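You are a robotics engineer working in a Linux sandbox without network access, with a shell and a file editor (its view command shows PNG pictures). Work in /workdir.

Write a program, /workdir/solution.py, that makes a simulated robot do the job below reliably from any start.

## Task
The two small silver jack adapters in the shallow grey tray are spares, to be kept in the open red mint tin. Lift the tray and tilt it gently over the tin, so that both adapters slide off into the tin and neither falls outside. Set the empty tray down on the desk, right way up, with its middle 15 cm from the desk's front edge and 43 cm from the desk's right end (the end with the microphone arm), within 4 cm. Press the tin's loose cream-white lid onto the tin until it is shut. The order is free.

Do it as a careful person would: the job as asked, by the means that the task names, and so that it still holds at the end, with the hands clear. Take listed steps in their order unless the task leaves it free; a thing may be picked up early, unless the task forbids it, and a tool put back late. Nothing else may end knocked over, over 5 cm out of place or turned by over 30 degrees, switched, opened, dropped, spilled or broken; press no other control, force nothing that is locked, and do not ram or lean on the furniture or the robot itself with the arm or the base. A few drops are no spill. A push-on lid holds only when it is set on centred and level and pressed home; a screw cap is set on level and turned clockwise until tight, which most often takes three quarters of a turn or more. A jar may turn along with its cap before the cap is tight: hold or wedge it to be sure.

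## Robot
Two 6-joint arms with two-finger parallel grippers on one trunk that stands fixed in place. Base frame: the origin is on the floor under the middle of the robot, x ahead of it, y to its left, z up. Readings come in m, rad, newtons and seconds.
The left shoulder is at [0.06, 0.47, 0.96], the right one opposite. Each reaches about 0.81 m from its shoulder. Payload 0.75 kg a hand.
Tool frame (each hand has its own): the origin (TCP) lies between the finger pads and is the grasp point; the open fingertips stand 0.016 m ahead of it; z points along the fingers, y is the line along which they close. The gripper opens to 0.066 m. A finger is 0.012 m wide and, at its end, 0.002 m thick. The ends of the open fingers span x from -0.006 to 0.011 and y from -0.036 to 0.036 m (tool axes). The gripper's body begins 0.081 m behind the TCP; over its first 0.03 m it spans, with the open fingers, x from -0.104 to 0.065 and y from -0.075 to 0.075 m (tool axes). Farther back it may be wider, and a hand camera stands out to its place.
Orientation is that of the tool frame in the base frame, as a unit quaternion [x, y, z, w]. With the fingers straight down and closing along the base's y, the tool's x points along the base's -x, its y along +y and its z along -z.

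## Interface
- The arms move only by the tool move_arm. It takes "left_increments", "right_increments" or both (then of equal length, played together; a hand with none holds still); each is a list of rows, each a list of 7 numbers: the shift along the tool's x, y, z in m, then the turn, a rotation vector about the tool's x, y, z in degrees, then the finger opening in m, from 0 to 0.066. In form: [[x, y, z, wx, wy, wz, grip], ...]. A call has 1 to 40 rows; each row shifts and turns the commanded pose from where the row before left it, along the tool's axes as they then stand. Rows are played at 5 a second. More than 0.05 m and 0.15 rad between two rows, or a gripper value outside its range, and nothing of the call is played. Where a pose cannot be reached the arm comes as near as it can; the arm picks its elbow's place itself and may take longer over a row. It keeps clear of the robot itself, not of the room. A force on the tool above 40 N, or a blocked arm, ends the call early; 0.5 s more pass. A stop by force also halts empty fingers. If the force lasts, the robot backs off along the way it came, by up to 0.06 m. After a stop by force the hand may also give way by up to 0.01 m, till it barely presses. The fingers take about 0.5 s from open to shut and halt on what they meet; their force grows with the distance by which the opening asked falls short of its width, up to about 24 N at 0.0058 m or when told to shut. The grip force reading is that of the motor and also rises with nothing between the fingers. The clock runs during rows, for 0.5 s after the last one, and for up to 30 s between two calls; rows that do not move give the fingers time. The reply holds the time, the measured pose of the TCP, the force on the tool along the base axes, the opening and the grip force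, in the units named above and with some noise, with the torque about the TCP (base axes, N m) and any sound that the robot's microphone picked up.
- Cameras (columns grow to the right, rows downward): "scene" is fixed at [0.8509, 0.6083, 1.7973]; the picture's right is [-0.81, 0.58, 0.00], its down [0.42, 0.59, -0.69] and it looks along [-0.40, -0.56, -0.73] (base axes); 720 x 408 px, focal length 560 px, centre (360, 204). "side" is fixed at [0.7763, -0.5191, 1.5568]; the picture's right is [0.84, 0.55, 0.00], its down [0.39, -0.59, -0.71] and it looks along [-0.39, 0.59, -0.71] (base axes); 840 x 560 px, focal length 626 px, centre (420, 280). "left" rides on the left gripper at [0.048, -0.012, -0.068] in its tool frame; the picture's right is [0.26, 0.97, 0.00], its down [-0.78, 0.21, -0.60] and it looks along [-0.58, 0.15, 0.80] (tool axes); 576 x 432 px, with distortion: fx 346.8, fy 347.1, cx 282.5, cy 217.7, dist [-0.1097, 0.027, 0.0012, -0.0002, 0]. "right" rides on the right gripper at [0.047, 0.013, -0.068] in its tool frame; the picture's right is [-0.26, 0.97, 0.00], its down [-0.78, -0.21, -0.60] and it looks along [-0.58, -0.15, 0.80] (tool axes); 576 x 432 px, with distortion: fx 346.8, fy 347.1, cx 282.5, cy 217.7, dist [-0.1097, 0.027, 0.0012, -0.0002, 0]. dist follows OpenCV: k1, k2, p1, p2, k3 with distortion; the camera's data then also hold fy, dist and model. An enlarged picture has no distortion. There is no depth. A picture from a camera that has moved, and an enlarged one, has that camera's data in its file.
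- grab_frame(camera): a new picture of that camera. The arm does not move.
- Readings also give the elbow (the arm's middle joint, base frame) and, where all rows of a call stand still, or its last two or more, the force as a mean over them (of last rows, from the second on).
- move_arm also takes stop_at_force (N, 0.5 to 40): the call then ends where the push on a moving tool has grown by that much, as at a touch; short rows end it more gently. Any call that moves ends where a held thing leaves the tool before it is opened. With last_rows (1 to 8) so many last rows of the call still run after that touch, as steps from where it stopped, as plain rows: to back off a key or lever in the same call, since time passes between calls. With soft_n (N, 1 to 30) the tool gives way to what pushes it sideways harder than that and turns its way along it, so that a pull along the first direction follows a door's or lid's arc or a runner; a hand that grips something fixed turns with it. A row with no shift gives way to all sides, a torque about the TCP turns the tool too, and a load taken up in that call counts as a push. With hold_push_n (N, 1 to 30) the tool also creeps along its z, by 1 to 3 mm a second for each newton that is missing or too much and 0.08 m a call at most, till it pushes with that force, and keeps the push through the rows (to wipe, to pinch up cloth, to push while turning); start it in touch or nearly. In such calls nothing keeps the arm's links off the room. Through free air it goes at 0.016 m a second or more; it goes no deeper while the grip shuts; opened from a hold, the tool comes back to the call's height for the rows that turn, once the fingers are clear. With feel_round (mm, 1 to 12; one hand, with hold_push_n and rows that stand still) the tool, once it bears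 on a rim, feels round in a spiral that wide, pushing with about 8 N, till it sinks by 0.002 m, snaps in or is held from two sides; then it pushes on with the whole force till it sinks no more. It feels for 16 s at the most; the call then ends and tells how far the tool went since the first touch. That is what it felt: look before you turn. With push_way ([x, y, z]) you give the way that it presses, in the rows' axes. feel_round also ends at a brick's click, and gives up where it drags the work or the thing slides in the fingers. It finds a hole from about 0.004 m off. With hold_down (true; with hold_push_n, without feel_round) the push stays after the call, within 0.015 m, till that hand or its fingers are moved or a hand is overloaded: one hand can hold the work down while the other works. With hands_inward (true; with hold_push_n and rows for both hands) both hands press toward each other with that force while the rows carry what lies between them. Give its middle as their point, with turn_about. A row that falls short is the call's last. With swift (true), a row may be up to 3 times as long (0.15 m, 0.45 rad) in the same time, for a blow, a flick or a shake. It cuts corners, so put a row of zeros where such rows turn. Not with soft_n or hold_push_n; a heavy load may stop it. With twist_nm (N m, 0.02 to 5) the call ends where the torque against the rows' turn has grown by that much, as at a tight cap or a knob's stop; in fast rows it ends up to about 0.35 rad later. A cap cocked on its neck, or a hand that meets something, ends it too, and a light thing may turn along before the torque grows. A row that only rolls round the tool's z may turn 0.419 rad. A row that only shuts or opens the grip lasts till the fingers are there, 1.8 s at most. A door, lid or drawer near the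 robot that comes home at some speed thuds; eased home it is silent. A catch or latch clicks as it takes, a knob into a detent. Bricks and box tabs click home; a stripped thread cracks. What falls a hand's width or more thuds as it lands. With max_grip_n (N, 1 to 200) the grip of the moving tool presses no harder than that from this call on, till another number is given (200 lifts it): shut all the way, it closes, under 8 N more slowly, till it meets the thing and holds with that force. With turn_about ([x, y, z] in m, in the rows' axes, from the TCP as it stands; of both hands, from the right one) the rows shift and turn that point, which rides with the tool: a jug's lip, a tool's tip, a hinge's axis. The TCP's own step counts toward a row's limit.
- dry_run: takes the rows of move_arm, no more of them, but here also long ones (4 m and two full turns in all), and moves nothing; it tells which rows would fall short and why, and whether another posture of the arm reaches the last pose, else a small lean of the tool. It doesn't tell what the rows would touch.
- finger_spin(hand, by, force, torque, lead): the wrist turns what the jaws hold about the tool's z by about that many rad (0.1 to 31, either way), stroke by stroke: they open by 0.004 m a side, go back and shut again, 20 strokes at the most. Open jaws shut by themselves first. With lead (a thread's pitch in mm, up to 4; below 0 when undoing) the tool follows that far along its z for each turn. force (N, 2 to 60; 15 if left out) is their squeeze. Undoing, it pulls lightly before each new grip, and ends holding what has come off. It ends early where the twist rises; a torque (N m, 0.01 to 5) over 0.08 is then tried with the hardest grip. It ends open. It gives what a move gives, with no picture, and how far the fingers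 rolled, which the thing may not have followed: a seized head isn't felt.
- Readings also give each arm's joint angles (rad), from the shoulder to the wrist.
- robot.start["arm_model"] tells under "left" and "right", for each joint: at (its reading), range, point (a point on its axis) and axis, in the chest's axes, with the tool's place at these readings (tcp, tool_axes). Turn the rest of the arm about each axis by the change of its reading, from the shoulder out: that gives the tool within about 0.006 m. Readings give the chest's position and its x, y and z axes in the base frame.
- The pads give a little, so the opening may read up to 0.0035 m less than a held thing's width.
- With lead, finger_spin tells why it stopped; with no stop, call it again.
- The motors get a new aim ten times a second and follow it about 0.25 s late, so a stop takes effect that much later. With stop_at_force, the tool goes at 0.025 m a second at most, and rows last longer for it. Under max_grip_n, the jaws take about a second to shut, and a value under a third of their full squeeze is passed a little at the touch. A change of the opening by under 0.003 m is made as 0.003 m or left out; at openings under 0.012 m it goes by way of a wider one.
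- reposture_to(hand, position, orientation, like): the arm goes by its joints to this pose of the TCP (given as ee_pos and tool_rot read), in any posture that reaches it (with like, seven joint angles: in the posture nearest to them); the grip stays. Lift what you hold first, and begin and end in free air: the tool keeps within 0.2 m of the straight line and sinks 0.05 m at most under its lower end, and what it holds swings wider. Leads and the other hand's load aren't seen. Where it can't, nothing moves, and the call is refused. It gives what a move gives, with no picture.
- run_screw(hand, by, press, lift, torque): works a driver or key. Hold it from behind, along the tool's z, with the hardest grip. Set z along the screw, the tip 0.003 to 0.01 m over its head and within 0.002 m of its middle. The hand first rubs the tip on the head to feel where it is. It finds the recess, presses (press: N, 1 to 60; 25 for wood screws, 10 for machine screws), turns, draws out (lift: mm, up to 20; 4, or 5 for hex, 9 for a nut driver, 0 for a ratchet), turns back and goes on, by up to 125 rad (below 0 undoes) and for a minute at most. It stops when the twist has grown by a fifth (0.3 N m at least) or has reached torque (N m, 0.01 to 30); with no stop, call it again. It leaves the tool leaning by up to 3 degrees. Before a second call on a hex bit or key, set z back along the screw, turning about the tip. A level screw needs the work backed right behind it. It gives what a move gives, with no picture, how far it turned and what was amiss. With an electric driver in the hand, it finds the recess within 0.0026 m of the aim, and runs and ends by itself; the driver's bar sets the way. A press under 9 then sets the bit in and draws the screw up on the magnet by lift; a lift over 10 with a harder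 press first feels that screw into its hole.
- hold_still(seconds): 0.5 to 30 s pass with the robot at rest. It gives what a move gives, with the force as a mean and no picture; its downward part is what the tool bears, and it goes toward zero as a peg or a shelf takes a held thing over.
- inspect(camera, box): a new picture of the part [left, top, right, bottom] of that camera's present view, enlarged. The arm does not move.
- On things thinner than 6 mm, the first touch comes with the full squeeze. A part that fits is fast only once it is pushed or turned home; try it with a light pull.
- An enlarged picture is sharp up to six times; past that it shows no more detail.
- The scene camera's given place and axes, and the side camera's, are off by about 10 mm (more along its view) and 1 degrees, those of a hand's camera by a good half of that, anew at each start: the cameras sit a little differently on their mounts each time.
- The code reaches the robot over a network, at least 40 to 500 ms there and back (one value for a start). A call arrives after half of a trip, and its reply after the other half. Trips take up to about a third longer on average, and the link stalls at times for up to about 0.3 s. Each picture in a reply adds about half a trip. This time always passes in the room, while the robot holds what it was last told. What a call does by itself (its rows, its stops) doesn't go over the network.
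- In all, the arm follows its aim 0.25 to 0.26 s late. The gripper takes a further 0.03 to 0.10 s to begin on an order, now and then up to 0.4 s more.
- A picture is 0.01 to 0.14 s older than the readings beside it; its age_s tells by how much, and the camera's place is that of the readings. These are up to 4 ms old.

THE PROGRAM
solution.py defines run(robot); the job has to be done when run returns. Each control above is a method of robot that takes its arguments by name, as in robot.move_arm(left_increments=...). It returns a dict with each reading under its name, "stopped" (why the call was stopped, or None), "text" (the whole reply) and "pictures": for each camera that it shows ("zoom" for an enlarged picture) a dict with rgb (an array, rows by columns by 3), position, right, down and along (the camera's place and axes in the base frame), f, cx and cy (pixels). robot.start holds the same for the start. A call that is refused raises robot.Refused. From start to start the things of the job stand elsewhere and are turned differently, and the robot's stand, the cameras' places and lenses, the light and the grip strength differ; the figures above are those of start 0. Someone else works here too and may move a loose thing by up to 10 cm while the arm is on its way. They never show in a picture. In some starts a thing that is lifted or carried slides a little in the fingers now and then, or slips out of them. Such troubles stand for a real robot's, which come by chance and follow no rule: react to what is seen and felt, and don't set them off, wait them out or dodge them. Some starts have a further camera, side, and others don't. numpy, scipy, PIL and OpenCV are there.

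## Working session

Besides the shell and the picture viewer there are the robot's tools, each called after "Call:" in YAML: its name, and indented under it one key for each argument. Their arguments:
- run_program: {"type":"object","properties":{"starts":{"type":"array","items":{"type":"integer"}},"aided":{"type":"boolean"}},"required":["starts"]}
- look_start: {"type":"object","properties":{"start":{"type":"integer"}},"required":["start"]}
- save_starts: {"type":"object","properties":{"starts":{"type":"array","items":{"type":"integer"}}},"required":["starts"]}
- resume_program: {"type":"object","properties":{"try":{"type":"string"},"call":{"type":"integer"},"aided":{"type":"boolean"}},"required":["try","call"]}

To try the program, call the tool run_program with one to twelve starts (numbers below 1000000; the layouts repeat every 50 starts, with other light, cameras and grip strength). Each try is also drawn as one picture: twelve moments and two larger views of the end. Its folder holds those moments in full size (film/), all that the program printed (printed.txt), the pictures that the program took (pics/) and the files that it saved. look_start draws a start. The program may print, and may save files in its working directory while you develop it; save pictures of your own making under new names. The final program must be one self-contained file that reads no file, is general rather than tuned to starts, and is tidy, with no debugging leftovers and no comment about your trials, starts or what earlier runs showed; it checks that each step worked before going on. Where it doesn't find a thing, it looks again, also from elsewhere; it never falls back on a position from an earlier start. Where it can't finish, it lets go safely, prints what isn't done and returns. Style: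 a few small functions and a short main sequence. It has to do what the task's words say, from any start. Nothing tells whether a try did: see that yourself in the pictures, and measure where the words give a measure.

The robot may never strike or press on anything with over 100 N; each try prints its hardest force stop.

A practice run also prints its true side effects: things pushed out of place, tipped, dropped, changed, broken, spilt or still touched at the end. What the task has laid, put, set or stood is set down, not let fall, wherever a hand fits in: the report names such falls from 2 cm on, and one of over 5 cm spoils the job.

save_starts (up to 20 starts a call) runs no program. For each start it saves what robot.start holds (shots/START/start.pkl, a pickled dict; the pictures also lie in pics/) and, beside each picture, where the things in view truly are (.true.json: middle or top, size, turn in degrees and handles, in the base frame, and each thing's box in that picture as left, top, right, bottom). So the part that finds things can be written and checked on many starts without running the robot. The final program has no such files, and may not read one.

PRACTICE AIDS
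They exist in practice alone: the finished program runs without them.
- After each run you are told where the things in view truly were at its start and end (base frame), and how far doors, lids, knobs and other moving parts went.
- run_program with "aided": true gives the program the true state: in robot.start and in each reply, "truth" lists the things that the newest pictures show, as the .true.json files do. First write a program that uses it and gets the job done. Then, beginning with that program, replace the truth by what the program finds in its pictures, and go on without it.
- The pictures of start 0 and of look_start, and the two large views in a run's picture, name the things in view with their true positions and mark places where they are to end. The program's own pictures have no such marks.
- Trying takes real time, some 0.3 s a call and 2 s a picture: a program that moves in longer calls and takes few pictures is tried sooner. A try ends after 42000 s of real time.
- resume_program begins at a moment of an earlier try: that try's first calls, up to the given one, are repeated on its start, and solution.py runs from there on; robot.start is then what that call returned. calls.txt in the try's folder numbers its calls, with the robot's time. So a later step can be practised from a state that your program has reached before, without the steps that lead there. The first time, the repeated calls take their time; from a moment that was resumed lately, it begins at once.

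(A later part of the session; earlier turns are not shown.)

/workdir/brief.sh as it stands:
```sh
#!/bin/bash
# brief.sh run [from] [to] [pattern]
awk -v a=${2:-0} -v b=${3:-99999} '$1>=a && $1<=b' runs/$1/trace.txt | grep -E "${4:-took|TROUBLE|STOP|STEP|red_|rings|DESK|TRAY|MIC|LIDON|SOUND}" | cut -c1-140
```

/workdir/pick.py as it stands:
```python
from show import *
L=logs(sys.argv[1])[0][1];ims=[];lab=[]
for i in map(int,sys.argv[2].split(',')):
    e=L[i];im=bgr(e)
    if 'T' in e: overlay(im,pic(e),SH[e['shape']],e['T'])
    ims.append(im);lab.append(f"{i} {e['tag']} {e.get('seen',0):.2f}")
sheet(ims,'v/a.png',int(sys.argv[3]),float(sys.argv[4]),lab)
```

Call:
run_program:
  starts: [151,153,156,157,158,159,160,161,162,163,164,165]
  aided: true

```text
start 151: the program ran to its end; ended at 555 s after 423 calls; force stops 0; side effects: none; picture: runs/064_start151/film.png
truly, at the start (base frame, m): badge blank tray middle [0.5, -0.13, 0.807], turned -90.0 degrees; mint tin middle [0.579, 0.003, 0.835], turned 19.0 degrees; jack adapter middle [0.5, -0.146, 0.809], turned -90.0 degrees; jack adapter middle [0.509, -0.121, 0.809], turned -90.0 degrees; studio desk top [0.52, 0.04, 0.8], turned -90.0 degrees; microphone boom middle [0.522, -0.286, 1.223], turned to 45.0 degrees (shut -5.0, open 45.0); mint tin lid middle [0.5, 0.15, 0.806], turned -90.0 degrees; microphone arm middle [0.394, -0.579, 0.965], turned to -20.0 degrees (shut -20.0, open 80.0)
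truly, at the end (base frame, m): badge blank tray middle [0.48, -0.246, 0.807], turned -113.0 degrees; mint tin middle [0.578, 0.008, 0.835], turned 32.0 degrees; jack adapter middle [0.577, 0.018, 0.808], turned 36.0 degrees; jack adapter middle [0.586, 0.001, 0.808], turned 36.0 degrees; studio desk top [0.52, 0.04, 0.8], turned -90.0 degrees; headphones middle [0.521, 0.394, 0.842], turned -70.0 degrees; microphone arm middle [0.394, -0.579, 0.965], turned to -20.0 degrees (shut -20.0, open 80.0); computer mouse middle [0.44, -0.43, 0.679], turned -98.0 degrees; microphone boom middle [0.522, -0.286, 1.223], turned to 45.0 degrees (shut -5.0, open 45.0); right arrow key middle [0.367, -0.041, 0.678], slid to -0.0 (shut 0.0, open 0.002); down arrow key middle [0.367, -0.022, 0.678], slid to -0.0 (shut 0.0, open 0.002); up arrow key middle [0.387, -0.022, 0.678], slid to -0.0 (shut 0.0, open 0.002); headphone lead middle [0.496, 0.573, 0.808]; computer keyboard middle [0.409, 0.12, 0.667], turned -90.0 degrees
truly, parts that move: microphone boom turns from -5 (shut) to 45 (open) degrees: 45 at the start, 45 to 45 on the way, 45 at the end; microphone arm turns from -20 (shut) to 80 (open) degrees: -20 at the start, -20 to -20 on the way, -20 at the end; function key slides from 0 (shut) to 2 (open) mm: -0 at the start, -0 to -0 on the way, -0 at the end; space bar slides from 0 (shut) to 2 (open) mm: -0 at the start, -0 to -0 on the way, -0 at the end; left alt key slides from 0 (shut) to 2 (open) mm: -0 at the start, -0 to -0 on the way, -0 at the end; left control key slides from 0 (shut) to 2 (open) mm: -0 at the start, -0 to -0 on the way, -0 at the end; right alt key slides from 0 (shut) to 2 (open) mm: -0 at the start, -0 to -0 on the way, -0 at the end; slash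 key slides from 0 (shut) to 2 (open) mm: -0 at the start, -0 to -0 on the way, -0 at the end
Trouble: the right arm has stopped in row 1 (right hand): the held thing left the tool; the commanded pose is now the measured one.
Trouble: the adapter is not found.
Trouble: the adapter is not found.
The job is done.

start 153: the program ran to its end; ended at 403 s after 320 calls; force stops 0; side effects: none; picture: runs/064_start153/film.png
truly, at the start (base frame, m): badge blank tray middle [0.45, -0.13, 0.807], turned -90.0 degrees; mint tin middle [0.351, 0.049, 0.835], turned 151.0 degrees; jack adapter middle [0.45, -0.146, 0.809], turned -90.0 degrees; jack adapter middle [0.459, -0.121, 0.809], turned -90.0 degrees; studio desk top [0.47, 0.04, 0.8], turned -90.0 degrees; microphone boom middle [0.472, -0.286, 1.223], turned to 45.0 degrees (shut -5.0, open 45.0); mint tin lid middle [0.45, 0.15, 0.806], turned -90.0 degrees; headphones middle [0.471, 0.395, 0.842], turned -70.0 degrees
truly, at the end (base frame, m): badge blank tray middle [0.438, -0.258, 0.807], turned -118.0 degrees; mint tin middle [0.356, 0.051, 0.835], turned 147.0 degrees; jack adapter middle [0.353, 0.059, 0.808], turned 117.0 degrees; jack adapter middle [0.349, 0.038, 0.808], turned 148.0 degrees; studio desk top [0.47, 0.04, 0.8], turned -90.0 degrees; headphones middle [0.471, 0.395, 0.842], turned -70.0 degrees; mint tin lid middle [0.356, 0.051, 0.876], turned -28.0 degrees; microphone arm middle [0.345, -0.579, 0.965], turned to -20.0 degrees (shut -20.0, open 80.0); microphone boom middle [0.472, -0.286, 1.223], turned to 45.0 degrees (shut -5.0, open 45.0); computer mouse middle [0.39, -0.43, 0.679], turned -98.0 degrees; right arrow key middle [0.317, -0.041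, 0.678], slid to -0.0 (shut 0.0, open 0.002); headphone lead middle [0.445, 0.573, 0.808]; down arrow key middle [0.317, -0.022, 0.678], slid to -0.0 (shut 0.0, open 0.002); computer keyboard middle [0.359, 0.12, 0.667], turned -90.0 degrees; left arrow key middle [0.317, -0.002, 0.678], slid to -0.0 (shut 0.0, open 0.002); right control key middle [0.317, 0.054, 0.678], slid to -0.0 (shut 0.0, open 0.002)
truly, parts that move: microphone boom turns from -5 (shut) to 45 (open) degrees: 45 at the start, 45 to 45 on the way, 45 at the end; microphone arm turns from -20 (shut) to 80 (open) degrees: -20 at the start, -20 to -20 on the way, -20 at the end; right control key slides from 0 (shut) to 2 (open) mm: -0 at the start, -0 to -0 on the way, -0 at the end; right arrow key slides from 0 (shut) to 2 (open) mm: -0 at the start, -0 to -0 on the way, -0 at the end; down arrow key slides from 0 (shut) to 2 (open) mm: -0 at the start, -0 to -0 on the way, -0 at the end; left arrow key slides from 0 (shut) to 2 (open) mm: -0 at the start, -0 to -0 on the way, -0 at the end; up arrow key slides from 0 (shut) to 2 (open) mm: -0 at the start, -0 to -0 on the way, -0 at the end; function key slides from 0 (shut) to 2 (open) mm: -0 at the start, -0 to -0 on the way, -0 at the end
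The job is done.

start 156: the program ran to its end; ended at 809 s after 541 calls; force stops 0; side effects: blank tray was dropped, not set down; picture: runs/064_start156/film.png
truly, at the start (base frame, m): badge blank tray middle [0.45, -0.18, 0.807], turned -90.0 degrees; mint tin middle [0.587, -0.015, 0.835], turned 36.0 degrees; jack adapter middle [0.45, -0.196, 0.809], turned -90.0 degrees; jack adapter middle [0.459, -0.171, 0.809], turned -90.0 degrees; studio desk top [0.47, -0.01, 0.8], turned -90.0 degrees; microphone boom middle [0.472, -0.336, 1.223], turned to 45.0 degrees (shut -5.0, open 45.0); mint tin lid middle [0.45, 0.1, 0.806], turned -90.0 degrees; headphones middle [0.471, 0.344, 0.842], turned -70.0 degrees; gate pedal footswitch middle [0.616, -0.192, 0.847], slid to -0.0 (shut 0.0, open 0.004)
truly, at the end (base frame, m): badge blank tray middle [0.452, -0.287, 0.807], turned -108.0 degrees; mint tin middle [0.577, -0.015, 0.835], turned 36.0 degrees; jack adapter middle [0.575, -0.011, 0.808], turned 35.0 degrees; jack adapter middle [0.572, 0.0, 0.808], turned 34.0 degrees; studio desk top [0.47, -0.01, 0.8], turned -90.0 degrees; headphones middle [0.471, 0.344, 0.842], turned -70.0 degrees; microphone boom middle [0.472, -0.336, 1.223], turned to 45.0 degrees (shut -5.0, open 45.0); right arrow key middle [0.317, -0.091, 0.678], slid to -0.0 (shut 0.0, open 0.002); down arrow key middle [0.317, -0.072, 0.678], slid to -0.0 (shut 0.0, open 0.002); microphone arm middle [0.344, -0.629, 0.965], turned to -20.0 degrees (shut -20.0, open 80.0); up arrow key middle [0.337, -0.072, 0.678], slid to -0.0 (shut 0.0, open 0.002); headphone lead middle [0.446, 0.523, 0.808]; left arrow key middle [0.317, -0.052, 0.678], slid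 to -0.0 (shut 0.0, open 0.002); right control key middle [0.317, 0.004, 0.678], slid to -0.0 (shut 0.0, open 0.002); gate pedal footswitch middle [0.616, -0.192, 0.847], slid to -0.0 (shut 0.0, open 0.004); computer keyboard middle [0.359, 0.07, 0.667], turned -90.0 degrees
truly, parts that move: microphone boom turns from -5 (shut) to 45 (open) degrees: 45 at the start, 45 to 45 on the way, 45 at the end; gate pedal footswitch slides from 0 (shut) to 4 (open) mm: -0 at the start, -0 to -0 on the way, -0 at the end; right arrow key slides from 0 (shut) to 2 (open) mm: -0 at the start, -0 to -0 on the way, -0 at the end; down arrow key slides from 0 (shut) to 2 (open) mm: -0 at the start, -0 to -0 on the way, -0 at the end; left arrow key slides from 0 (shut) to 2 (open) mm: -0 at the start, -0 to -0 on the way, -0 at the end; up arrow key slides from 0 (shut) to 2 (open) mm: -0 at the start, -0 to -0 on the way, -0 at the end; left alt key slides from 0 (shut) to 2 (open) mm: -0 at the start, -0 to -0 on the way, -0 at the end; function key slides from 0 (shut) to 2 (open) mm: -0 at the start, -0 to -0 on the way, -0 at the end
Trouble: the right arm has stopped in row 4 (right hand): the held thing left the tool; the commanded pose is now the measured one.
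Trouble: the right arm has stopped in row 7 (right hand): the held thing left the tool; the commanded pose is now the measured one.
Trouble: the right arm has stopped in row 4 (right hand): the held thing left the tool; the commanded pose is now the measured one.
Trouble: the right arm has stopped in row 1 (right hand): the held thing left the tool; the commanded pose is now the measured one.
The job is done.

start 157: the program ran to its end; ended at 432 s after 335 calls; force stops 0; side effects: none; picture: runs/064_start157/film.png
truly, at the start (base frame, m): badge blank tray middle [0.4, -0.13, 0.807], turned -90.0 degrees; mint tin middle [0.519, 0.095, 0.835], turned 56.0 degrees; jack adapter middle [0.4, -0.146, 0.809], turned -90.0 degrees; jack adapter middle [0.409, -0.121, 0.809], turned -90.0 degrees; studio desk top [0.42, 0.04, 0.8], turned -90.0 degrees; microphone boom middle [0.422, -0.286, 1.223], turned to 45.0 degrees (shut -5.0, open 45.0); mint tin lid middle [0.4, 0.15, 0.806], turned -90.0 degrees; gate pedal footswitch middle [0.566, -0.142, 0.847], slid to -0.0 (shut 0.0, open 0.004); headphones middle [0.421, 0.394, 0.842], turned -70.0 degrees; chorus pedal footswitch middle [0.596, -0.067, 0.847], slid to -0.0 (shut 0.0, open 0.004); preamp power switch middle [0.632, -0.24, 0.911], turned to 38.0 degrees (shut 0.0, open 38.0)
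truly, at the end (base frame, m): badge blank tray middle [0.381, -0.242, 0.807], turned -114.0 degrees; mint tin middle [0.52, 0.096, 0.835], turned 56.0 degrees; jack adapter middle [0.535, 0.093, 0.808], turned 57.0 degrees; jack adapter middle [0.508, 0.098, 0.808], turned 49.0 degrees; studio desk top [0.42, 0.04, 0.8], turned -90.0 degrees; headphones middle [0.421, 0.394, 0.842], turned -70.0 degrees; microphone arm middle [0.294, -0.579, 0.965], turned to -20.0 degrees (shut -20.0, open 80.0); microphone boom middle [0.422, -0.286, 1.223], turned to 45.0 degrees (shut -5.0, open 45.0); left alt key middle [0.267, 0.257, 0.678], slid to -0.0 (shut 0.0, open 0.002); function key middle [0.267, 0.232, 0.678], slid to -0.0 (shut 0.0, open 0.002); space bar middle [0.267, 0.16, 0.678], slid to -0.0 (shut 0.0, open 0.002); mint tin lid middle [0.52, 0.096, 0.876], turned -123.0 degrees; right arrow key middle [0.267, -0.041, 0.678], slid to -0.0 (shut 0.0, open 0.002); headphone lead middle [0.396, 0.573, 0.808]; gate pedal footswitch middle [0.566, -0.142, 0.847], slid to -0.0 (shut 0.0, open 0.004); down arrow key middle [0.267, -0.022, 0.678], slid to -0.0 (shut 0.0, open 0.002)
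truly, parts that move: microphone boom turns from -5 (shut) to 45 (open) degrees: 45 at the start, 45 to 45 on the way, 45 at the end; gate pedal footswitch slides from 0 (shut) to 4 (open) mm: -0 at the start, -0 to -0 on the way, -0 at the end; chorus pedal footswitch slides from 0 (shut) to 4 (open) mm: -0 at the start, -0 to -0 on the way, -0 at the end; preamp power switch turns from 0 (shut) to 38 (open) degrees: 38 at the start, 38 to 38 on the way, 38 at the end; microphone arm turns from -20 (shut) to 80 (open) degrees: -20 at the start, -20 to -20 on the way, -20 at the end; function key slides from 0 (shut) to 2 (open) mm: -0 at the start, -0 to -0 on the way, -0 at the end; space bar slides from 0 (shut) to 2 (open) mm: -0 at the start, -0 to -0 on the way, -0 at the end; left alt key slides from 0 (shut) to 2 (open) mm: -0 at the start, -0 to -0 on the way, -0 at the end
The job is done.

start 158: the program ran to its end; ended at 560 s after 320 calls; force stops 0; side effects: none; picture: runs/064_start158/film.png
truly, at the start (base frame, m): badge blank tray middle [0.4, -0.13, 0.807], turned -90.0 degrees; mint tin middle [0.53, 0.101, 0.835], turned 176.0 degrees; jack adapter middle [0.4, -0.146, 0.809], turned -90.0 degrees; jack adapter middle [0.409, -0.121, 0.809], turned -90.0 degrees; studio desk top [0.42, 0.04, 0.8], turned -90.0 degrees; microphone boom middle [0.422, -0.286, 1.223], turned to 45.0 degrees (shut -5.0, open 45.0); mint tin lid middle [0.4, 0.15, 0.806], turned -90.0 degrees; headphones middle [0.421, 0.394, 0.842], turned -70.0 degrees; gate pedal footswitch middle [0.566, -0.142, 0.847], slid to -0.0 (shut 0.0, open 0.004); chorus pedal footswitch middle [0.596, -0.067, 0.847], slid to -0.0 (shut 0.0, open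 0.004); preamp power switch middle [0.632, -0.24, 0.911], turned to 38.0 degrees (shut 0.0, open 38.0); gate pedal middle [0.6, -0.145, 0.82], turned -95.0 degrees; pick box lid middle [0.62, 0.015, 0.849], turned -78.0 degrees
truly, at the end (base frame, m): badge blank tray middle [0.384, -0.242, 0.807], turned -113.0 degrees; mint tin middle [0.534, 0.096, 0.835], turned 176.0 degrees; jack adapter middle [0.536, 0.093, 0.808], turned 170.0 degrees; jack adapter middle [0.536, 0.08, 0.808], turned 174.0 degrees; studio desk top [0.42, 0.04, 0.8], turned -90.0 degrees; headphones middle [0.421, 0.394, 0.842], turned -70.0 degrees; microphone arm middle [0.294, -0.579, 0.965], turned to -20.0 degrees (shut -20.0, open 80.0); microphone boom middle [0.422, -0.286, 1.223], turned to 45.0 degrees (shut -5.0, open 45.0); left alt key middle [0.267, 0.257, 0.678], slid to -0.0 (shut 0.0, open 0.002); function key middle [0.267, 0.232, 0.678], slid to -0.0 (shut 0.0, open 0.002); space bar middle [0.267, 0.16, 0.678], slid to -0.0 (shut 0.0, open 0.002); headphone lead middle [0.396, 0.573, 0.808]; right arrow key middle [0.267, -0.041, 0.678], slid to -0.0 (shut 0.0, open 0.002); mint tin lid middle [0.534, 0.096, 0.876], turned -4.0 degrees; gate pedal footswitch middle [0.566, -0.142, 0.847], slid to -0.0 (shut 0.0, open 0.004); down arrow key middle [0.267, -0.022, 0.678], slid to -0.0 (shut 0.0, open 0.002)
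truly, parts that move: microphone boom turns from -5 (shut) to 45 (open) degrees: 45 at the start, 45 to 45 on the way, 45 at the end; gate pedal footswitch slides from 0 (shut) to 4 (open) mm: -0 at the start, -0 to -0 on the way, -0 at the end; chorus pedal footswitch slides from 0 (shut) to 4 (open) mm: -0 at the start, -0 to -0 on the way, -0 at the end; preamp power switch turns from 0 (shut) to 38 (open) degrees: 38 at the start, 38 to 38 on the way, 38 at the end; microphone arm turns from -20 (shut) to 80 (open) degrees: -20 at the start, -20 to -20 on the way, -20 at the end; monitor controller mono switch turns from 0 (shut) to 38 (open) degrees: -0 at the start, -0 to -0 on the way, -0 at the end; function key slides from 0 (shut) to 2 (open) mm: -0 at the start, -0 to -0 on the way, -0 at the end; left alt key slides from 0 (shut) to 2 (open) mm: -0 at the start, -0 to -0 on the way, -0 at the end
The job is done.

start 159: the program ran to its end; ended at 682 s after 413 calls; force stops 0; side effects: none; picture: runs/064_start159/film.png
truly, at the start (base frame, m): badge blank tray middle [0.5, -0.18, 0.807], turned -90.0 degrees; mint tin middle [0.574, 0.057, 0.835], turned 99.0 degrees; jack adapter middle [0.5, -0.196, 0.809], turned -90.0 degrees; jack adapter middle [0.509, -0.171, 0.809], turned -90.0 degrees; studio desk top [0.52, -0.01, 0.8], turned -90.0 degrees; microphone boom middle [0.522, -0.336, 1.223], turned to 45.0 degrees (shut -5.0, open 45.0); mint tin lid middle [0.5, 0.1, 0.806], turned -90.0 degrees
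truly, at the end (base frame, m): badge blank tray middle [0.471, -0.307, 0.807], turned -117.0 degrees; mint tin middle [0.576, 0.067, 0.835], turned 100.0 degrees; jack adapter middle [0.576, 0.064, 0.819], turned -166.0 degrees; jack adapter middle [0.565, 0.068, 0.808], turned -67.0 degrees; studio desk top [0.52, -0.01, 0.8], turned -90.0 degrees; headphones middle [0.521, 0.345, 0.842], turned -70.0 degrees; right arrow key middle [0.367, -0.091, 0.678], slid to -0.0 (shut 0.0, open 0.002); microphone arm middle [0.395, -0.629, 0.965], turned to -20.0 degrees (shut -20.0, open 80.0); down arrow key middle [0.367, -0.072, 0.678], slid to -0.0 (shut 0.0, open 0.002); microphone boom middle [0.522, -0.336, 1.223], turned to 45.0 degrees (shut -5.0, open 45.0); up arrow key middle [0.387, -0.072, 0.678], slid to -0.0 (shut 0.0, open 0.002); left arrow key middle [0.367, -0.052, 0.678], slid to -0.0 (shut 0.0, open 0.002); headphone lead middle [0.495, 0.523, 0.808]; computer mouse middle [0.44, -0.48, 0.679], turned -98.0 degrees; mint tin lid middle [0.576, 0.067, 0.876], turned -80.0 degrees; right control key middle [0.367, 0.004, 0.678], slid to -0.0 (shut 0.0, open 0.002)
truly, parts that move: microphone boom turns from -5 (shut) to 45 (open) degrees: 45 at the start, 45 to 45 on the way, 45 at the end; left alt key slides from 0 (shut) to 2 (open) mm: -0 at the start, -0 to -0 on the way, -0 at the end; function key slides from 0 (shut) to 2 (open) mm: -0 at the start, -0 to -0 on the way, -0 at the end; left control key slides from 0 (shut) to 2 (open) mm: -0 at the start, -0 to -0 on the way, -0 at the end; space bar slides from 0 (shut) to 2 (open) mm: -0 at the start, -0 to -0 on the way, -0 at the end; m key slides from 0 (shut) to 2 (open) mm: -0 at the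 start, -0 to -0 on the way, -0 at the end; comma key slides from 0 (shut) to 2 (open) mm: -0 at the start, -0 to -0 on the way, -0 at the end; full stop key slides from 0 (shut) to 2 (open) mm: -0 at the start, -0 to -0 on the way, -0 at the end
Trouble: the right arm has stopped in row 4 (right hand): the held thing left the tool; the commanded pose is now the measured one.
The job is done.

start 160: the program ran to its end; ended at 381 s after 330 calls; force stops 0; side effects: none; picture: runs/064_start160/film.png
truly, at the start (base frame, m): badge blank tray middle [0.4, -0.13, 0.807], turned -90.0 degrees; mint tin middle [0.321, 0.052, 0.835], turned 168.0 degrees; jack adapter middle [0.4, -0.146, 0.809], turned -90.0 degrees; jack adapter middle [0.409, -0.121, 0.809], turned -90.0 degrees; studio desk top [0.42, 0.04, 0.8], turned -90.0 degrees; microphone boom middle [0.422, -0.286, 1.223], turned to 45.0 degrees (shut -5.0, open 45.0); mint tin lid middle [0.4, 0.15, 0.806], turned -90.0 degrees; headphones middle [0.421, 0.394, 0.842], turned -70.0 degrees; gate pedal footswitch middle [0.566, -0.142, 0.847], slid to -0.0 (shut 0.0, open 0.004); preamp power switch middle [0.632, -0.24, 0.911], turned to 38.0 degrees (shut 0.0, open 38.0); chorus pedal footswitch middle [0.596, -0.067, 0.847], slid to -0.0 (shut 0.0, open 0.004)
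truly, at the end (base frame, m): badge blank tray middle [0.4, -0.259, 0.807], turned -116.0 degrees; mint tin middle [0.306, 0.044, 0.835], turned 163.0 degrees; jack adapter middle [0.297, 0.033, 0.808], turned 162.0 degrees; jack adapter middle [0.305, 0.046, 0.808], turned 152.0 degrees; studio desk top [0.42, 0.04, 0.8], turned -90.0 degrees; headphones middle [0.421, 0.394, 0.842], turned -70.0 degrees; mint tin lid middle [0.306, 0.044, 0.876], turned -15.0 degrees; microphone arm middle [0.294, -0.579, 0.965], turned to -20.0 degrees (shut -20.0, open 80.0); microphone boom middle [0.422, -0.286, 1.223], turned to 45.0 degrees (shut -5.0, open 45.0); headphone lead middle [0.396, 0.573, 0.808]; right arrow key middle [0.267, -0.041, 0.678], slid to -0.0 (shut 0.0, open 0.002); gate pedal footswitch middle [0.566, -0.142, 0.847], slid to -0.0 (shut 0.0, open 0.004); down arrow key middle [0.267, -0.022, 0.678], slid to -0.0 (shut 0.0, open 0.002); computer keyboard middle [0.309, 0.12, 0.667], turned -90.0 degrees; left arrow key middle [0.267, -0.002, 0.678], slid to -0.0 (shut 0.0, open 0.002); preamp phantom switch middle [0.632, -0.285, 0.902], turned to -0.0 degrees (shut 0.0, open 38.0)
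truly, parts that move: microphone boom turns from -5 (shut) to 45 (open) degrees: 45 at the start, 45 to 45 on the way, 45 at the end; gate pedal footswitch slides from 0 (shut) to 4 (open) mm: -0 at the start, -0 to -0 on the way, -0 at the end; preamp power switch turns from 0 (shut) to 38 (open) degrees: 38 at the start, 38 to 38 on the way, 38 at the end; chorus pedal footswitch slides from 0 (shut) to 4 (open) mm: -0 at the start, -0 to -0 on the way, -0 at the end; microphone arm turns from -20 (shut) to 80 (open) degrees: -20 at the start, -20 to -20 on the way, -20 at the end; monitor controller mono switch turns from 0 (shut) to 38 (open) degrees: -0 at the start, -0 to -0 on the way, -0 at the end; function key slides from 0 (shut) to 2 (open) mm: -0 at the start, -0 to -0 on the way, -0 at the end; space bar slides from 0 (shut) to 2 (open) mm: -0 at the start, -0 to -0 on the way, -0 at the end
The job is done.

start 161: the program ran to its end; ended at 567 s after 407 calls; force stops 0; side effects: none; picture: runs/064_start161/film.png
truly, at the start (base frame, m): badge blank tray middle [0.45, -0.13, 0.807], turned -90.0 degrees; mint tin middle [0.356, 0.04, 0.835], turned 73.0 degrees; jack adapter middle [0.45, -0.146, 0.809], turned -90.0 degrees; jack adapter middle [0.459, -0.121, 0.809], turned -90.0 degrees; studio desk top [0.47, 0.04, 0.8], turned -90.0 degrees; microphone boom middle [0.472, -0.286, 1.223], turned to 45.0 degrees (shut -5.0, open 45.0); mint tin lid middle [0.45, 0.15, 0.806], turned -90.0 degrees; gate pedal footswitch middle [0.616, -0.142, 0.847], slid to -0.0 (shut 0.0, open 0.004); headphones middle [0.471, 0.395, 0.842], turned -70.0 degrees
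truly, at the end (base frame, m): badge blank tray middle [0.437, -0.251, 0.807], turned -112.0 degrees; mint tin middle [0.35, 0.044, 0.835], turned 70.0 degrees; jack adapter middle [0.354, 0.036, 0.808], turned 73.0 degrees; jack adapter middle [0.335, 0.05, 0.808], turned 75.0 degrees; studio desk top [0.47, 0.04, 0.8], turned -90.0 degrees; headphones middle [0.471, 0.395, 0.842], turned -70.0 degrees; mint tin lid middle [0.35, 0.044, 0.876], turned -107.0 degrees; microphone arm middle [0.345, -0.579, 0.965], turned to -20.0 degrees (shut -20.0, open 80.0); microphone boom middle [0.472, -0.286, 1.223], turned to 45.0 degrees (shut -5.0, open 45.0); left control key middle [0.317, 0.286, 0.678], slid to -0.0 (shut 0.0, open 0.002); left alt key middle [0.317, 0.257, 0.678], slid to -0.0 (shut 0.0, open 0.002); computer mouse middle [0.39, -0.43, 0.679], turned -98.0 degrees; function key middle [0.317, 0.232, 0.678], slid to -0.0 (shut 0.0, open 0.002); left shift key middle [0.341, 0.285, 0.678], slid to -0.0 (shut 0.0, open 0.002); z key middle [0.341, 0.26, 0.678], slid to -0.0 (shut 0.0, open 0.002); x key middle [0.341, 0.24, 0.678], slid to -0.0 (shut 0.0, open 0.002)
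truly, parts that move: microphone boom turns from -5 (shut) to 45 (open) degrees: 45 at the start, 45 to 45 on the way, 45 at the end; gate pedal footswitch slides from 0 (shut) to 4 (open) mm: -0 at the start, -0 to -0 on the way, -0 at the end; microphone arm turns from -20 (shut) to 80 (open) degrees: -20 at the start, -20 to -20 on the way, -20 at the end; function key slides from 0 (shut) to 2 (open) mm: -0 at the start, -0 to -0 on the way, -0 at the end; space bar slides from 0 (shut) to 2 (open) mm: -0 at the start, -0 to -0 on the way, -0 at the end; v key slides from 0 (shut) to 2 (open) mm: -0 at the start, -0 to -0 on the way, -0 at the end; b key slides from 0 (shut) to 2 (open) mm: -0 at the start, -0 to -0 on the way, -0 at the end; c key slides from 0 (shut) to 2 (open) mm: -0 at the start, -0 to -0 on the way, -0 at the end
Trouble: the right hand has missed its grasp.
The job is done.

start 162: the program ran to its end; ended at 462 s after 325 calls; force stops 0; side effects: none; picture: runs/064_start162/film.png
truly, at the start (base frame, m): badge blank tray middle [0.45, -0.08, 0.807], turned -90.0 degrees; mint tin middle [0.467, 0.052, 0.835], turned -28.0 degrees; jack adapter middle [0.45, -0.096, 0.809], turned -90.0 degrees; jack adapter middle [0.459, -0.071, 0.809], turned -90.0 degrees; studio desk top [0.47, 0.09, 0.8], turned -90.0 degrees; microphone boom middle [0.472, -0.236, 1.223], turned to 45.0 degrees (shut -5.0, open 45.0); mint tin lid middle [0.45, 0.2, 0.806], turned -90.0 degrees; gate pedal footswitch middle [0.616, -0.092, 0.847], slid to -0.0 (shut 0.0, open 0.004)
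truly, at the end (base frame, m): badge blank tray middle [0.44, -0.21, 0.807], turned -120.0 degrees; mint tin middle [0.456, 0.051, 0.835], turned -29.0 degrees; jack adapter middle [0.462, 0.064, 0.808], turned 147.0 degrees; jack adapter middle [0.452, 0.035, 0.808], turned 153.0 degrees; studio desk top [0.47, 0.09, 0.8], turned -90.0 degrees; microphone arm middle [0.344, -0.529, 0.965], turned to -20.0 degrees (shut -20.0, open 80.0); headphones middle [0.471, 0.444, 0.842], turned -70.0 degrees; computer mouse middle [0.39, -0.38, 0.679], turned -98.0 degrees; mint tin lid middle [0.456, 0.051, 0.876], turned -28.0 degrees; microphone boom middle [0.472, -0.236, 1.223], turned to 45.0 degrees (shut -5.0, open 45.0); computer keyboard middle [0.359, 0.17, 0.667], turned -90.0 degrees; vocal microphone lead middle [0.498, -0.558, 0.824]; right arrow key middle [0.317, 0.009, 0.678], slid to -0.0 (shut 0.0, open 0.002); headphone lead middle [0.446, 0.623, 0.808]
truly, parts that move: microphone boom turns from -5 (shut) to 45 (open) degrees: 45 at the start, 45 to 45 on the way, 45 at the end; gate pedal footswitch slides from 0 (shut) to 4 (open) mm: -0 at the start, -0 to -0 on the way, -0 at the end; microphone arm turns from -20 (shut) to 80 (open) degrees: -20 at the start, -20 to -20 on the way, -20 at the end; space bar slides from 0 (shut) to 2 (open) mm: -0 at the start, -0 to -0 on the way, -0 at the end; right alt key slides from 0 (shut) to 2 (open) mm: -0 at the start, -0 to -0 on the way, -0 at the end; function key slides from 0 (shut) to 2 (open) mm: -0 at the start, -0 to -0 on the way, -0 at the end; right control key slides from 0 (shut) to 2 (open) mm: -0 at the start, -0 to -0 on the way, -0 at the end; left alt key slides from 0 (shut) to 2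 (open) mm: -0 at the start, -0 to -0 on the way, -0 at the end
The job is done.

start 163: the program ran to its end; ended at 414 s after 333 calls; force stops 0; side effects: none; picture: runs/064_start163/film.png
truly, at the start (base frame, m): badge blank tray middle [0.5, -0.13, 0.807], turned -90.0 degrees; mint tin middle [0.54, 0.013, 0.835], turned 37.0 degrees; jack adapter middle [0.5, -0.146, 0.809], turned -90.0 degrees; jack adapter middle [0.509, -0.121, 0.809], turned -90.0 degrees; studio desk top [0.52, 0.04, 0.8], turned -90.0 degrees; microphone boom middle [0.522, -0.286, 1.223], turned to 45.0 degrees (shut -5.0, open 45.0); mint tin lid middle [0.5, 0.15, 0.806], turned -90.0 degrees
truly, at the end (base frame, m): badge blank tray middle [0.486, -0.258, 0.807], turned -115.0 degrees; mint tin middle [0.537, 0.014, 0.835], turned 35.0 degrees; jack adapter middle [0.55, 0.007, 0.808], turned 43.0 degrees; jack adapter middle [0.534, 0.029, 0.808], turned 35.0 degrees; studio desk top [0.52, 0.04, 0.8], turned -90.0 degrees; headphones middle [0.521, 0.394, 0.842], turned -70.0 degrees; microphone arm middle [0.394, -0.579, 0.965], turned to -20.0 degrees (shut -20.0, open 80.0); computer mouse middle [0.44, -0.43, 0.679], turned -98.0 degrees; microphone boom middle [0.522, -0.286, 1.223], turned to 45.0 degrees (shut -5.0, open 45.0); right arrow key middle [0.367, -0.041, 0.678], slid to -0.0 (shut 0.0, open 0.002); down arrow key middle [0.367, -0.022, 0.678], slid to -0.0 (shut 0.0, open 0.002); up arrow key middle [0.387, -0.022, 0.678], slid to -0.0 (shut 0.0, open 0.002); left arrow key middle [0.367, -0.002, 0.678], slid to -0.0 (shut 0.0, open 0.002); computer keyboard middle [0.409, 0.12, 0.667], turned -90.0 degrees; headphone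 lead middle [0.496, 0.573, 0.808]; mint tin lid middle [0.537, 0.014, 0.876], turned -142.0 degrees
truly, parts that move: microphone boom turns from -5 (shut) to 45 (open) degrees: 45 at the start, 45 to 45 on the way, 45 at the end; microphone arm turns from -20 (shut) to 80 (open) degrees: -20 at the start, -20 to -20 on the way, -20 at the end; function key slides from 0 (shut) to 2 (open) mm: -0 at the start, -0 to -0 on the way, -0 at the end; space bar slides from 0 (shut) to 2 (open) mm: -0 at the start, -0 to -0 on the way, -0 at the end; left alt key slides from 0 (shut) to 2 (open) mm: -0 at the start, -0 to -0 on the way, -0 at the end; left control key slides from 0 (shut) to 2 (open) mm: -0 at the start, -0 to -0 on the way, -0 at the end; right alt key slides from 0 (shut) to 2 (open) mm: -0 at the start, -0 to -0 on the way, -0 at the end; full stop key slides from 0 (shut) to 2 (open) mm: -0 at the start, -0 to -0 on the way, -0 at the end
The job is done.

start 164: the program ran to its end; ended at 420 s after 358 calls; force stops 0; side effects: none; picture: runs/064_start164/film.png
truly, at the start (base frame, m): badge blank tray middle [0.45, -0.13, 0.807], turned -90.0 degrees; mint tin middle [0.557, 0.056, 0.835], turned -96.0 degrees; jack adapter middle [0.45, -0.146, 0.809], turned -90.0 degrees; jack adapter middle [0.459, -0.121, 0.809], turned -90.0 degrees; studio desk top [0.47, 0.04, 0.8], turned -90.0 degrees; microphone boom middle [0.472, -0.286, 1.223], turned to 45.0 degrees (shut -5.0, open 45.0); mint tin lid middle [0.45, 0.15, 0.806], turned -90.0 degrees; headphones middle [0.471, 0.394, 0.842], turned -70.0 degrees
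truly, at the end (base frame, m): badge blank tray middle [0.445, -0.257, 0.807], turned -112.0 degrees; mint tin middle [0.557, 0.053, 0.835], turned -86.0 degrees; jack adapter middle [0.551, 0.052, 0.808], turned 91.0 degrees; jack adapter middle [0.54, 0.05, 0.808], turned -87.0 degrees; studio desk top [0.47, 0.04, 0.8], turned -90.0 degrees; headphones middle [0.471, 0.394, 0.842], turned -70.0 degrees; microphone arm middle [0.344, -0.579, 0.965], turned to -20.0 degrees (shut -20.0, open 80.0); microphone boom middle [0.472, -0.286, 1.223], turned to 45.0 degrees (shut -5.0, open 45.0); computer mouse middle [0.39, -0.43, 0.679], turned -98.0 degrees; right arrow key middle [0.317, -0.041, 0.678], slid to -0.0 (shut 0.0, open 0.002); headphone lead middle [0.446, 0.573, 0.808]; down arrow key middle [0.317, -0.022, 0.678], slid to -0.0 (shut 0.0, open 0.002); computer keyboard middle [0.359, 0.12, 0.667], turned -90.0 degrees; left arrow key middle [0.317, -0.002, 0.678], slid to -0.0 (shut 0.0, open 0.002); mint tin lid middle [0.557, 0.053, 0.876], turned -86.0 degrees; gate pedal footswitch middle [0.616, -0.142, 0.847], slid to -0.0 (shut 0.0, open 0.004)
truly, parts that move: microphone boom turns from -5 (shut) to 45 (open) degrees: 45 at the start, 45 to 45 on the way, 45 at the end; microphone arm turns from -20 (shut) to 80 (open) degrees: -20 at the start, -20 to -20 on the way, -20 at the end; right arrow key slides from 0 (shut) to 2 (open) mm: -0 at the start, -0 to -0 on the way, -0 at the end; function key slides from 0 (shut) to 2 (open) mm: -0 at the start, -0 to -0 on the way, -0 at the end; c key slides from 0 (shut) to 2 (open) mm: -0 at the start, -0 to -0 on the way, -0 at the end; v key slides from 0 (shut) to 2 (open) mm: -0 at the start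, -0 to -0 on the way, -0 at the end; left alt key slides from 0 (shut) to 2 (open) mm: -0 at the start, -0 to -0 on the way, -0 at the end; x key slides from 0 (shut) to 2 (open) mm: -0 at the start, -0 to -0 on the way, -0 at the end
Trouble: the right arm has stopped in row 8 (right hand): the held thing left the tool; the commanded pose is now the measured one.
The job is done.

start 165: the program ran to its end; ended at 414 s after 325 calls; force stops 0; side effects: none; picture: runs/064_start165/film.png
truly, at the start (base frame, m): badge blank tray middle [0.45, -0.08, 0.807], turned -90.0 degrees; mint tin middle [0.55, -0.004, 0.835], turned -3.0 degrees; jack adapter middle [0.45, -0.096, 0.809], turned -90.0 degrees; jack adapter middle [0.459, -0.071, 0.809], turned -90.0 degrees; studio desk top [0.47, 0.09, 0.8], turned -90.0 degrees; microphone boom middle [0.472, -0.236, 1.223], turned to 45.0 degrees (shut -5.0, open 45.0); mint tin lid middle [0.45, 0.2, 0.806], turned -90.0 degrees; gate pedal footswitch middle [0.616, -0.092, 0.847], slid to -0.0 (shut 0.0, open 0.004)
truly, at the end (base frame, m): badge blank tray middle [0.444, -0.2, 0.807], turned -114.0 degrees; mint tin middle [0.538, -0.009, 0.835], turned -14.0 degrees; jack adapter middle [0.525, -0.006, 0.814], turned -72.0 degrees; jack adapter middle [0.544, -0.008, 0.808], turned 146.0 degrees; studio desk top [0.47, 0.09, 0.8], turned -90.0 degrees; microphone arm middle [0.345, -0.529, 0.965], turned to -20.0 degrees (shut -20.0, open 80.0); headphones middle [0.471, 0.445, 0.842], turned -70.0 degrees; computer mouse middle [0.39, -0.38, 0.679], turned -98.0 degrees; microphone boom middle [0.472, -0.236, 1.223], turned to 45.0 degrees (shut -5.0, open 45.0); computer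 keyboard middle [0.359, 0.17, 0.667], turned -90.0 degrees; vocal microphone lead middle [0.498, -0.558, 0.824]; right arrow key middle [0.317, 0.009, 0.678], slid to -0.0 (shut 0.0, open 0.002); mint tin lid middle [0.538, -0.009, 0.876], turned -14.0 degrees; headphone lead middle [0.445, 0.623, 0.808]
truly, parts that move: microphone boom turns from -5 (shut) to 45 (open) degrees: 45 at the start, 45 to 45 on the way, 45 at the end; gate pedal footswitch slides from 0 (shut) to 4 (open) mm: -0 at the start, -0 to -0 on the way, -0 at the end; microphone arm turns from -20 (shut) to 80 (open) degrees: -20 at the start, -20 to -20 on the way, -20 at the end; space bar slides from 0 (shut) to 2 (open) mm: -0 at the start, -0 to -0 on the way, -0 at the end; right alt key slides from 0 (shut) to 2 (open) mm: -0 at the start, -0 to -0 on the way, -0 at the end; function key slides from 0 (shut) to 2 (open) mm: -0 at the start, -0 to -0 on the way, -0 at the end; right control key slides from 0 (shut) to 2 (open) mm: -0 at the start, -0 to -0 on the way, -0 at the end; right shift key slides from 0 (shut) to 2 (open) mm: -0 at the start, -0 to -0 on the way, -0 at the end
The job is done.
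```

```bash
cd /workdir; for r in 156 151 161; do echo == $r; ./brief.sh 064_start$r 0 9999 "took|TROUBLE|STOP|STEP|red_|rings|SOUND|bar " | grep -v "move TROUBLE" | head -32; done
```

```text
== 156
34 ==== STEP survey True [('tin', '587,-15,800', 36), ('lid', '450,100,800', -90)]
56 took tray right lean 20 to 440,-303,800/0,0,65
87 took tin right lean 40 to 430,-20,800/0,0,85
124 took tray right lean 25 to 482,-24,947/-65,0,86
132 SOUND heard: thud
133 STOP right elbow 125 stopped in row 4 (right hand): the held thing left the tool; the commanded pose 
137 #28 bar 393,-232,800/0,0,115
146 #32 bar 404,-229,800/0,0,113
148 #33 bar none
158 took adapter right lean 10 to 506,-284,800/0,0,83
173 #34 bar 367,-319,800/0,0,35
179 #37 bar 378,-317,800/0,0,34
181 #38 bar none
191 took adapter right lean 10 to 495,-285,800/0,0,83
194 STOP right elbow 109 stopped in row 7 (right hand): the held thing left the tool; the commanded pose 
200 #39 bar 399,-305,800/0,0,47
206 #42 bar 411,-301,800/0,0,47
208 #43 bar none
220 took adapter right lean 10 to 495,-285,800/0,0,83
221 STOP right elbow 118 stopped in row 4 (right hand): the held thing left the tool; the commanded pose 
227 #44 bar 390,-306,800/0,0,41
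233 #47 bar 402,-303,800/0,0,40
235 #48 bar none
246 took adapter right lean 10 to 495,-285,800/0,0,83
260 #49 bar none
262 #50 bar none
264 #51 bar none
266 #52 bar none
268 #53 bar none
270 #54 bar none
291 took tray right lean 20 to 440,-303,800/0,0,65
296 STOP right elbow 97 stopped in row 1 (right hand): the held thing left the tool; the commanded pose 
== 151
34 ==== STEP survey True [('tin', '579,3,800', 19), ('lid', '500,150,800', -90)]
56 took tray right lean 20 to 495,-252,800/0,0,65
89 took tin right lean 50 to 430,-0,800/0,0,85
130 took tray right lean 25 to 477,-4,947/-65,0,92
135 STOP right elbow 78 stopped in row 1 (right hand): the held thing left the tool; the commanded pose 
142 #27 bar none
144 #28 bar none
146 #29 bar none
148 #30 bar none
150 #31 bar 315,-360,800/0,0,90
156 #34 bar none
158 #35 bar none
160 #36 bar none
162 #37 bar none
162 take TROUBLE the adapter is not found
165 #38 bar 315,-380,800/0,0,90
171 #41 bar none
173 #42 bar none
175 #43 bar none
177 #44 bar none
177 take TROUBLE the adapter is not found
180 #45 bar none
182 #46 bar none
184 #47 bar none
186 #48 bar none
188 #49 bar none
190 #50 bar none
218 took tray right lean 25 to 477,-4,947/-65,0,92
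319 #81 rings True
320 ==== STEP fill_tin True [('tin', '425,-8,800', 90), ('lid', '500,150,800', -90)]
324 ==== STEP place_tray True [('tin', '425,-8,800', 90), ('lid', '500,150,800', -90)]
344 took lid left lean 20 to 431,-7,895/0,0,-87
== 161
34 ==== STEP survey True [('tin', '356,40,800', 73), ('lid', '450,150,800', -90)]
54 took tray right lean 20 to 437,-238,800/0,0,65
83 took tin right lean 20 to 430,-0,800/0,0,85
119 took tray right lean 25 to 479,-16,947/-65,-0,77
224 #53 rings True
225 ==== STEP fill_tin True [('tin', '431,-10,800', 85), ('lid', '450,150,800', -90)]
248 grip TROUBLE the right hand has missed its grasp
248 take TROUBLE the right hand has missed its grasp
275 took tray right lean 20 to 437,-238,800/0,0,65
294 ==== STEP place_tray True [('tin', '431,-10,800', 85), ('lid', '450,150,800', -90)]
314 took lid left lean 30 to 437,-6,895/0,0,76
360 SOUND heard: snap
366 ==== STEP shut_tin True [('tin', '432,-9,800', 83), ('lid', '432,-9,870', -94)]
388 took lid right lean 20 to 351,55,870/0,0,73
406 ==== STEP return_tin True [('tin', '350,44,800', 70), ('lid', '350,44,870', -107)]
```

```bash
cd /workdir && awk '$1>=120 && $1<=134' runs/064_start156/moves.txt | cut -c1-200;  awk '$1>=120 && $1<=136' runs/064_start156/trace.txt | cut -c1-220; ./brief.sh 064_start156 296 9999 "took|TROUBLE|STOP|STEP|red_|rings|SOUND|bar " | grep -v "move TROUBLE"; ls runs/064_start156; python3 pick.py 064_start151 31,38 2 1
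```

```text
120 r nudge<sink<touch_down pose 421.6,-380.9,824.6 cmd-pose 1,-3,-4 F [-6, 1, 4] q [6, 32, 0, 96, 15, 77, 23] lag [0.0, 0.7, -0.4, -1.0, 0.0, 0.4] w 0.0308
121 r nudge<sink<touch_down pose 421.1,-381.7,822.0 cmd-pose 2,-3,-5 F [-15, -1, 9] q [6, 32, 0, 96, 14, 77, 23] lag [0.1, 0.9, -0.5, -1.1, -0.2, 0.7] w 0.0308
122 r nudge<sink<touch_down pose 421.4,-381.6,821.8 cmd-pose 2,-2,-9 F [-15, -2, 16] q [6, 32, 0, 96, 14, 77, 23] lag [0.2, 1.3, -0.5, -1.1, -0.7, 1.1] w 0.0306
123 r touch_down<g<take pose 421.6,-381.6,821.8 cmd-pose 1,-1,-5 F [-7, -2, 10] q [6, 32, 0, 95, 14, 77, 23] lag [0.1, 0.8, -0.2, -0.6, -0.4, 0.7] w 0.0306
124 r set_fingers<grip<g pose 422.1,-380.8,822.4 cmd-pose 0,-2,-6 F [0, -1, 12] q [6, 32, 0, 95, 15, 77, 23] lag [0.2, 0.8, -0.2, -1.0, -0.4, 0.1] w 0.0023
125 l watch_tin<tilt_tray<pour pose 338.9,164.4,1016.2 cmd-pose 6,-3,-0 F [-10, 8, -3] q [43, -9, 0, 117, 16, 37, -40] lag [-0.0, 1.0, -1.0, 0.8, -0.4, -0.5] w 0.066
128 r nudge<settle<lift pose 420.0,-382.0,843.6 cmd-pose 6,-1,15 F [-2, 1, -11] q [6, 30, 0, 95, 14, 80, 24] lag [0.1, -2.2, -0.5, -0.7, 0.1, 0.3] w 0.0023
129 r lift<tilt_tray<pour pose 420.4,-381.7,844.4 cmd-pose 6,-1,14 F [1, 0, -11] q [6, 30, 0, 95, 14, 80, 24] lag [0.1, -2.1, -0.4, -0.7, 0.0, 0.1] w 0.0023
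130 r nudge<follow<tilt_tray pose 408.9,-377.0,875.1 cmd-pose 1,0,10 F [16, 3, -5] q [16, 8, 0, 118, -3, 50, 41] lag [0.5, -1.8, 0.4, -1.3, -0.3, 1.1] w 0.0023
131 r nudge<follow<tilt_tray pose 384.9,-362.3,886.7 cmd-pose 1,-0,6 F [11, 6, -7] q [35, -2, 0, 138, -60, 36, 107] lag [0.4, -0.9, 0.2, -1.1, 0.7, 0.7] w 0.0023
132 r nudge<follow<tilt_tray pose 381.6,-365.7,957.1 cmd-pose 2,0,12 F [2, 2, -12] q [36, -12, 0, 132, -44, 47, 86] lag [0.0, -1.4, -0.8, 0.0, 0.8, -0.4] w 0.0023
134 l park<clear<attempt pose 239.7,298.8,1020.6 cmd-pose 0,1,-1 F [6, -8, 1] q [44, -27, 0, 124, 0, 73, 3] lag [-0.1, -0.1, 0.2, 0.5, -0.1, -0.6] w 0.066
123 touch right 0,-0,-3 10
124 grip right 0.0023
124 took tray right lean 25 to 482,-24,947/-65,0,86
127 #27 watch_tin tin 1.00 428,-23,780/0,3,-95 G 11,-17,-20 E -1,-2,-20/-3
132 SOUND heard: thud
133 STOP right elbow 125 stopped in row 4 (right hand): the held thing left the tool; the commanded pose 
133 move TROUBLE the right arm has stopped in row 4 (right hand): the held thing left the tool; the commanded pose is now the measured one
296 STOP right elbow 97 stopped in row 1 (right hand): the held thing left the tool; the commanded pose 
296 touch_down TROUBLE the right arm has stopped in row 1 (right hand): the held thing left the tool; the commanded pose is now the measured
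302 #59 bar none
304 #60 bar none
306 #61 bar none
308 #62 bar none
310 #63 bar none
312 #64 bar none
340 took tray right lean 25 to 482,-23,947/-65,0,86
437 #95 rings True
438 ==== STEP fill_tin True [('tin', '428,-22,800', 87), ('lid', '450,100,800', -90)]
442 ==== STEP place_tray True [('tin', '428,-22,800', 87), ('lid', '450,100,800', -90)]
463 took lid left lean 20 to 438,-20,895/0,0,-94
500 SOUND heard: snap
504 ==== STEP shut_tin True [('tin', '425,-21,800', 86), ('lid', '425,-21,870', -93)]
522 took lid right lean 50 to 591,-17,870/0,0,34
540 ==== STEP return_tin True [('tin', '577,-15,800', 36), ('lid', '577,-15,870', -143)]
calls.txt
film
film.png
log.pkl
moves.txt
pics
printed.txt
solution.py
trace.txt
```

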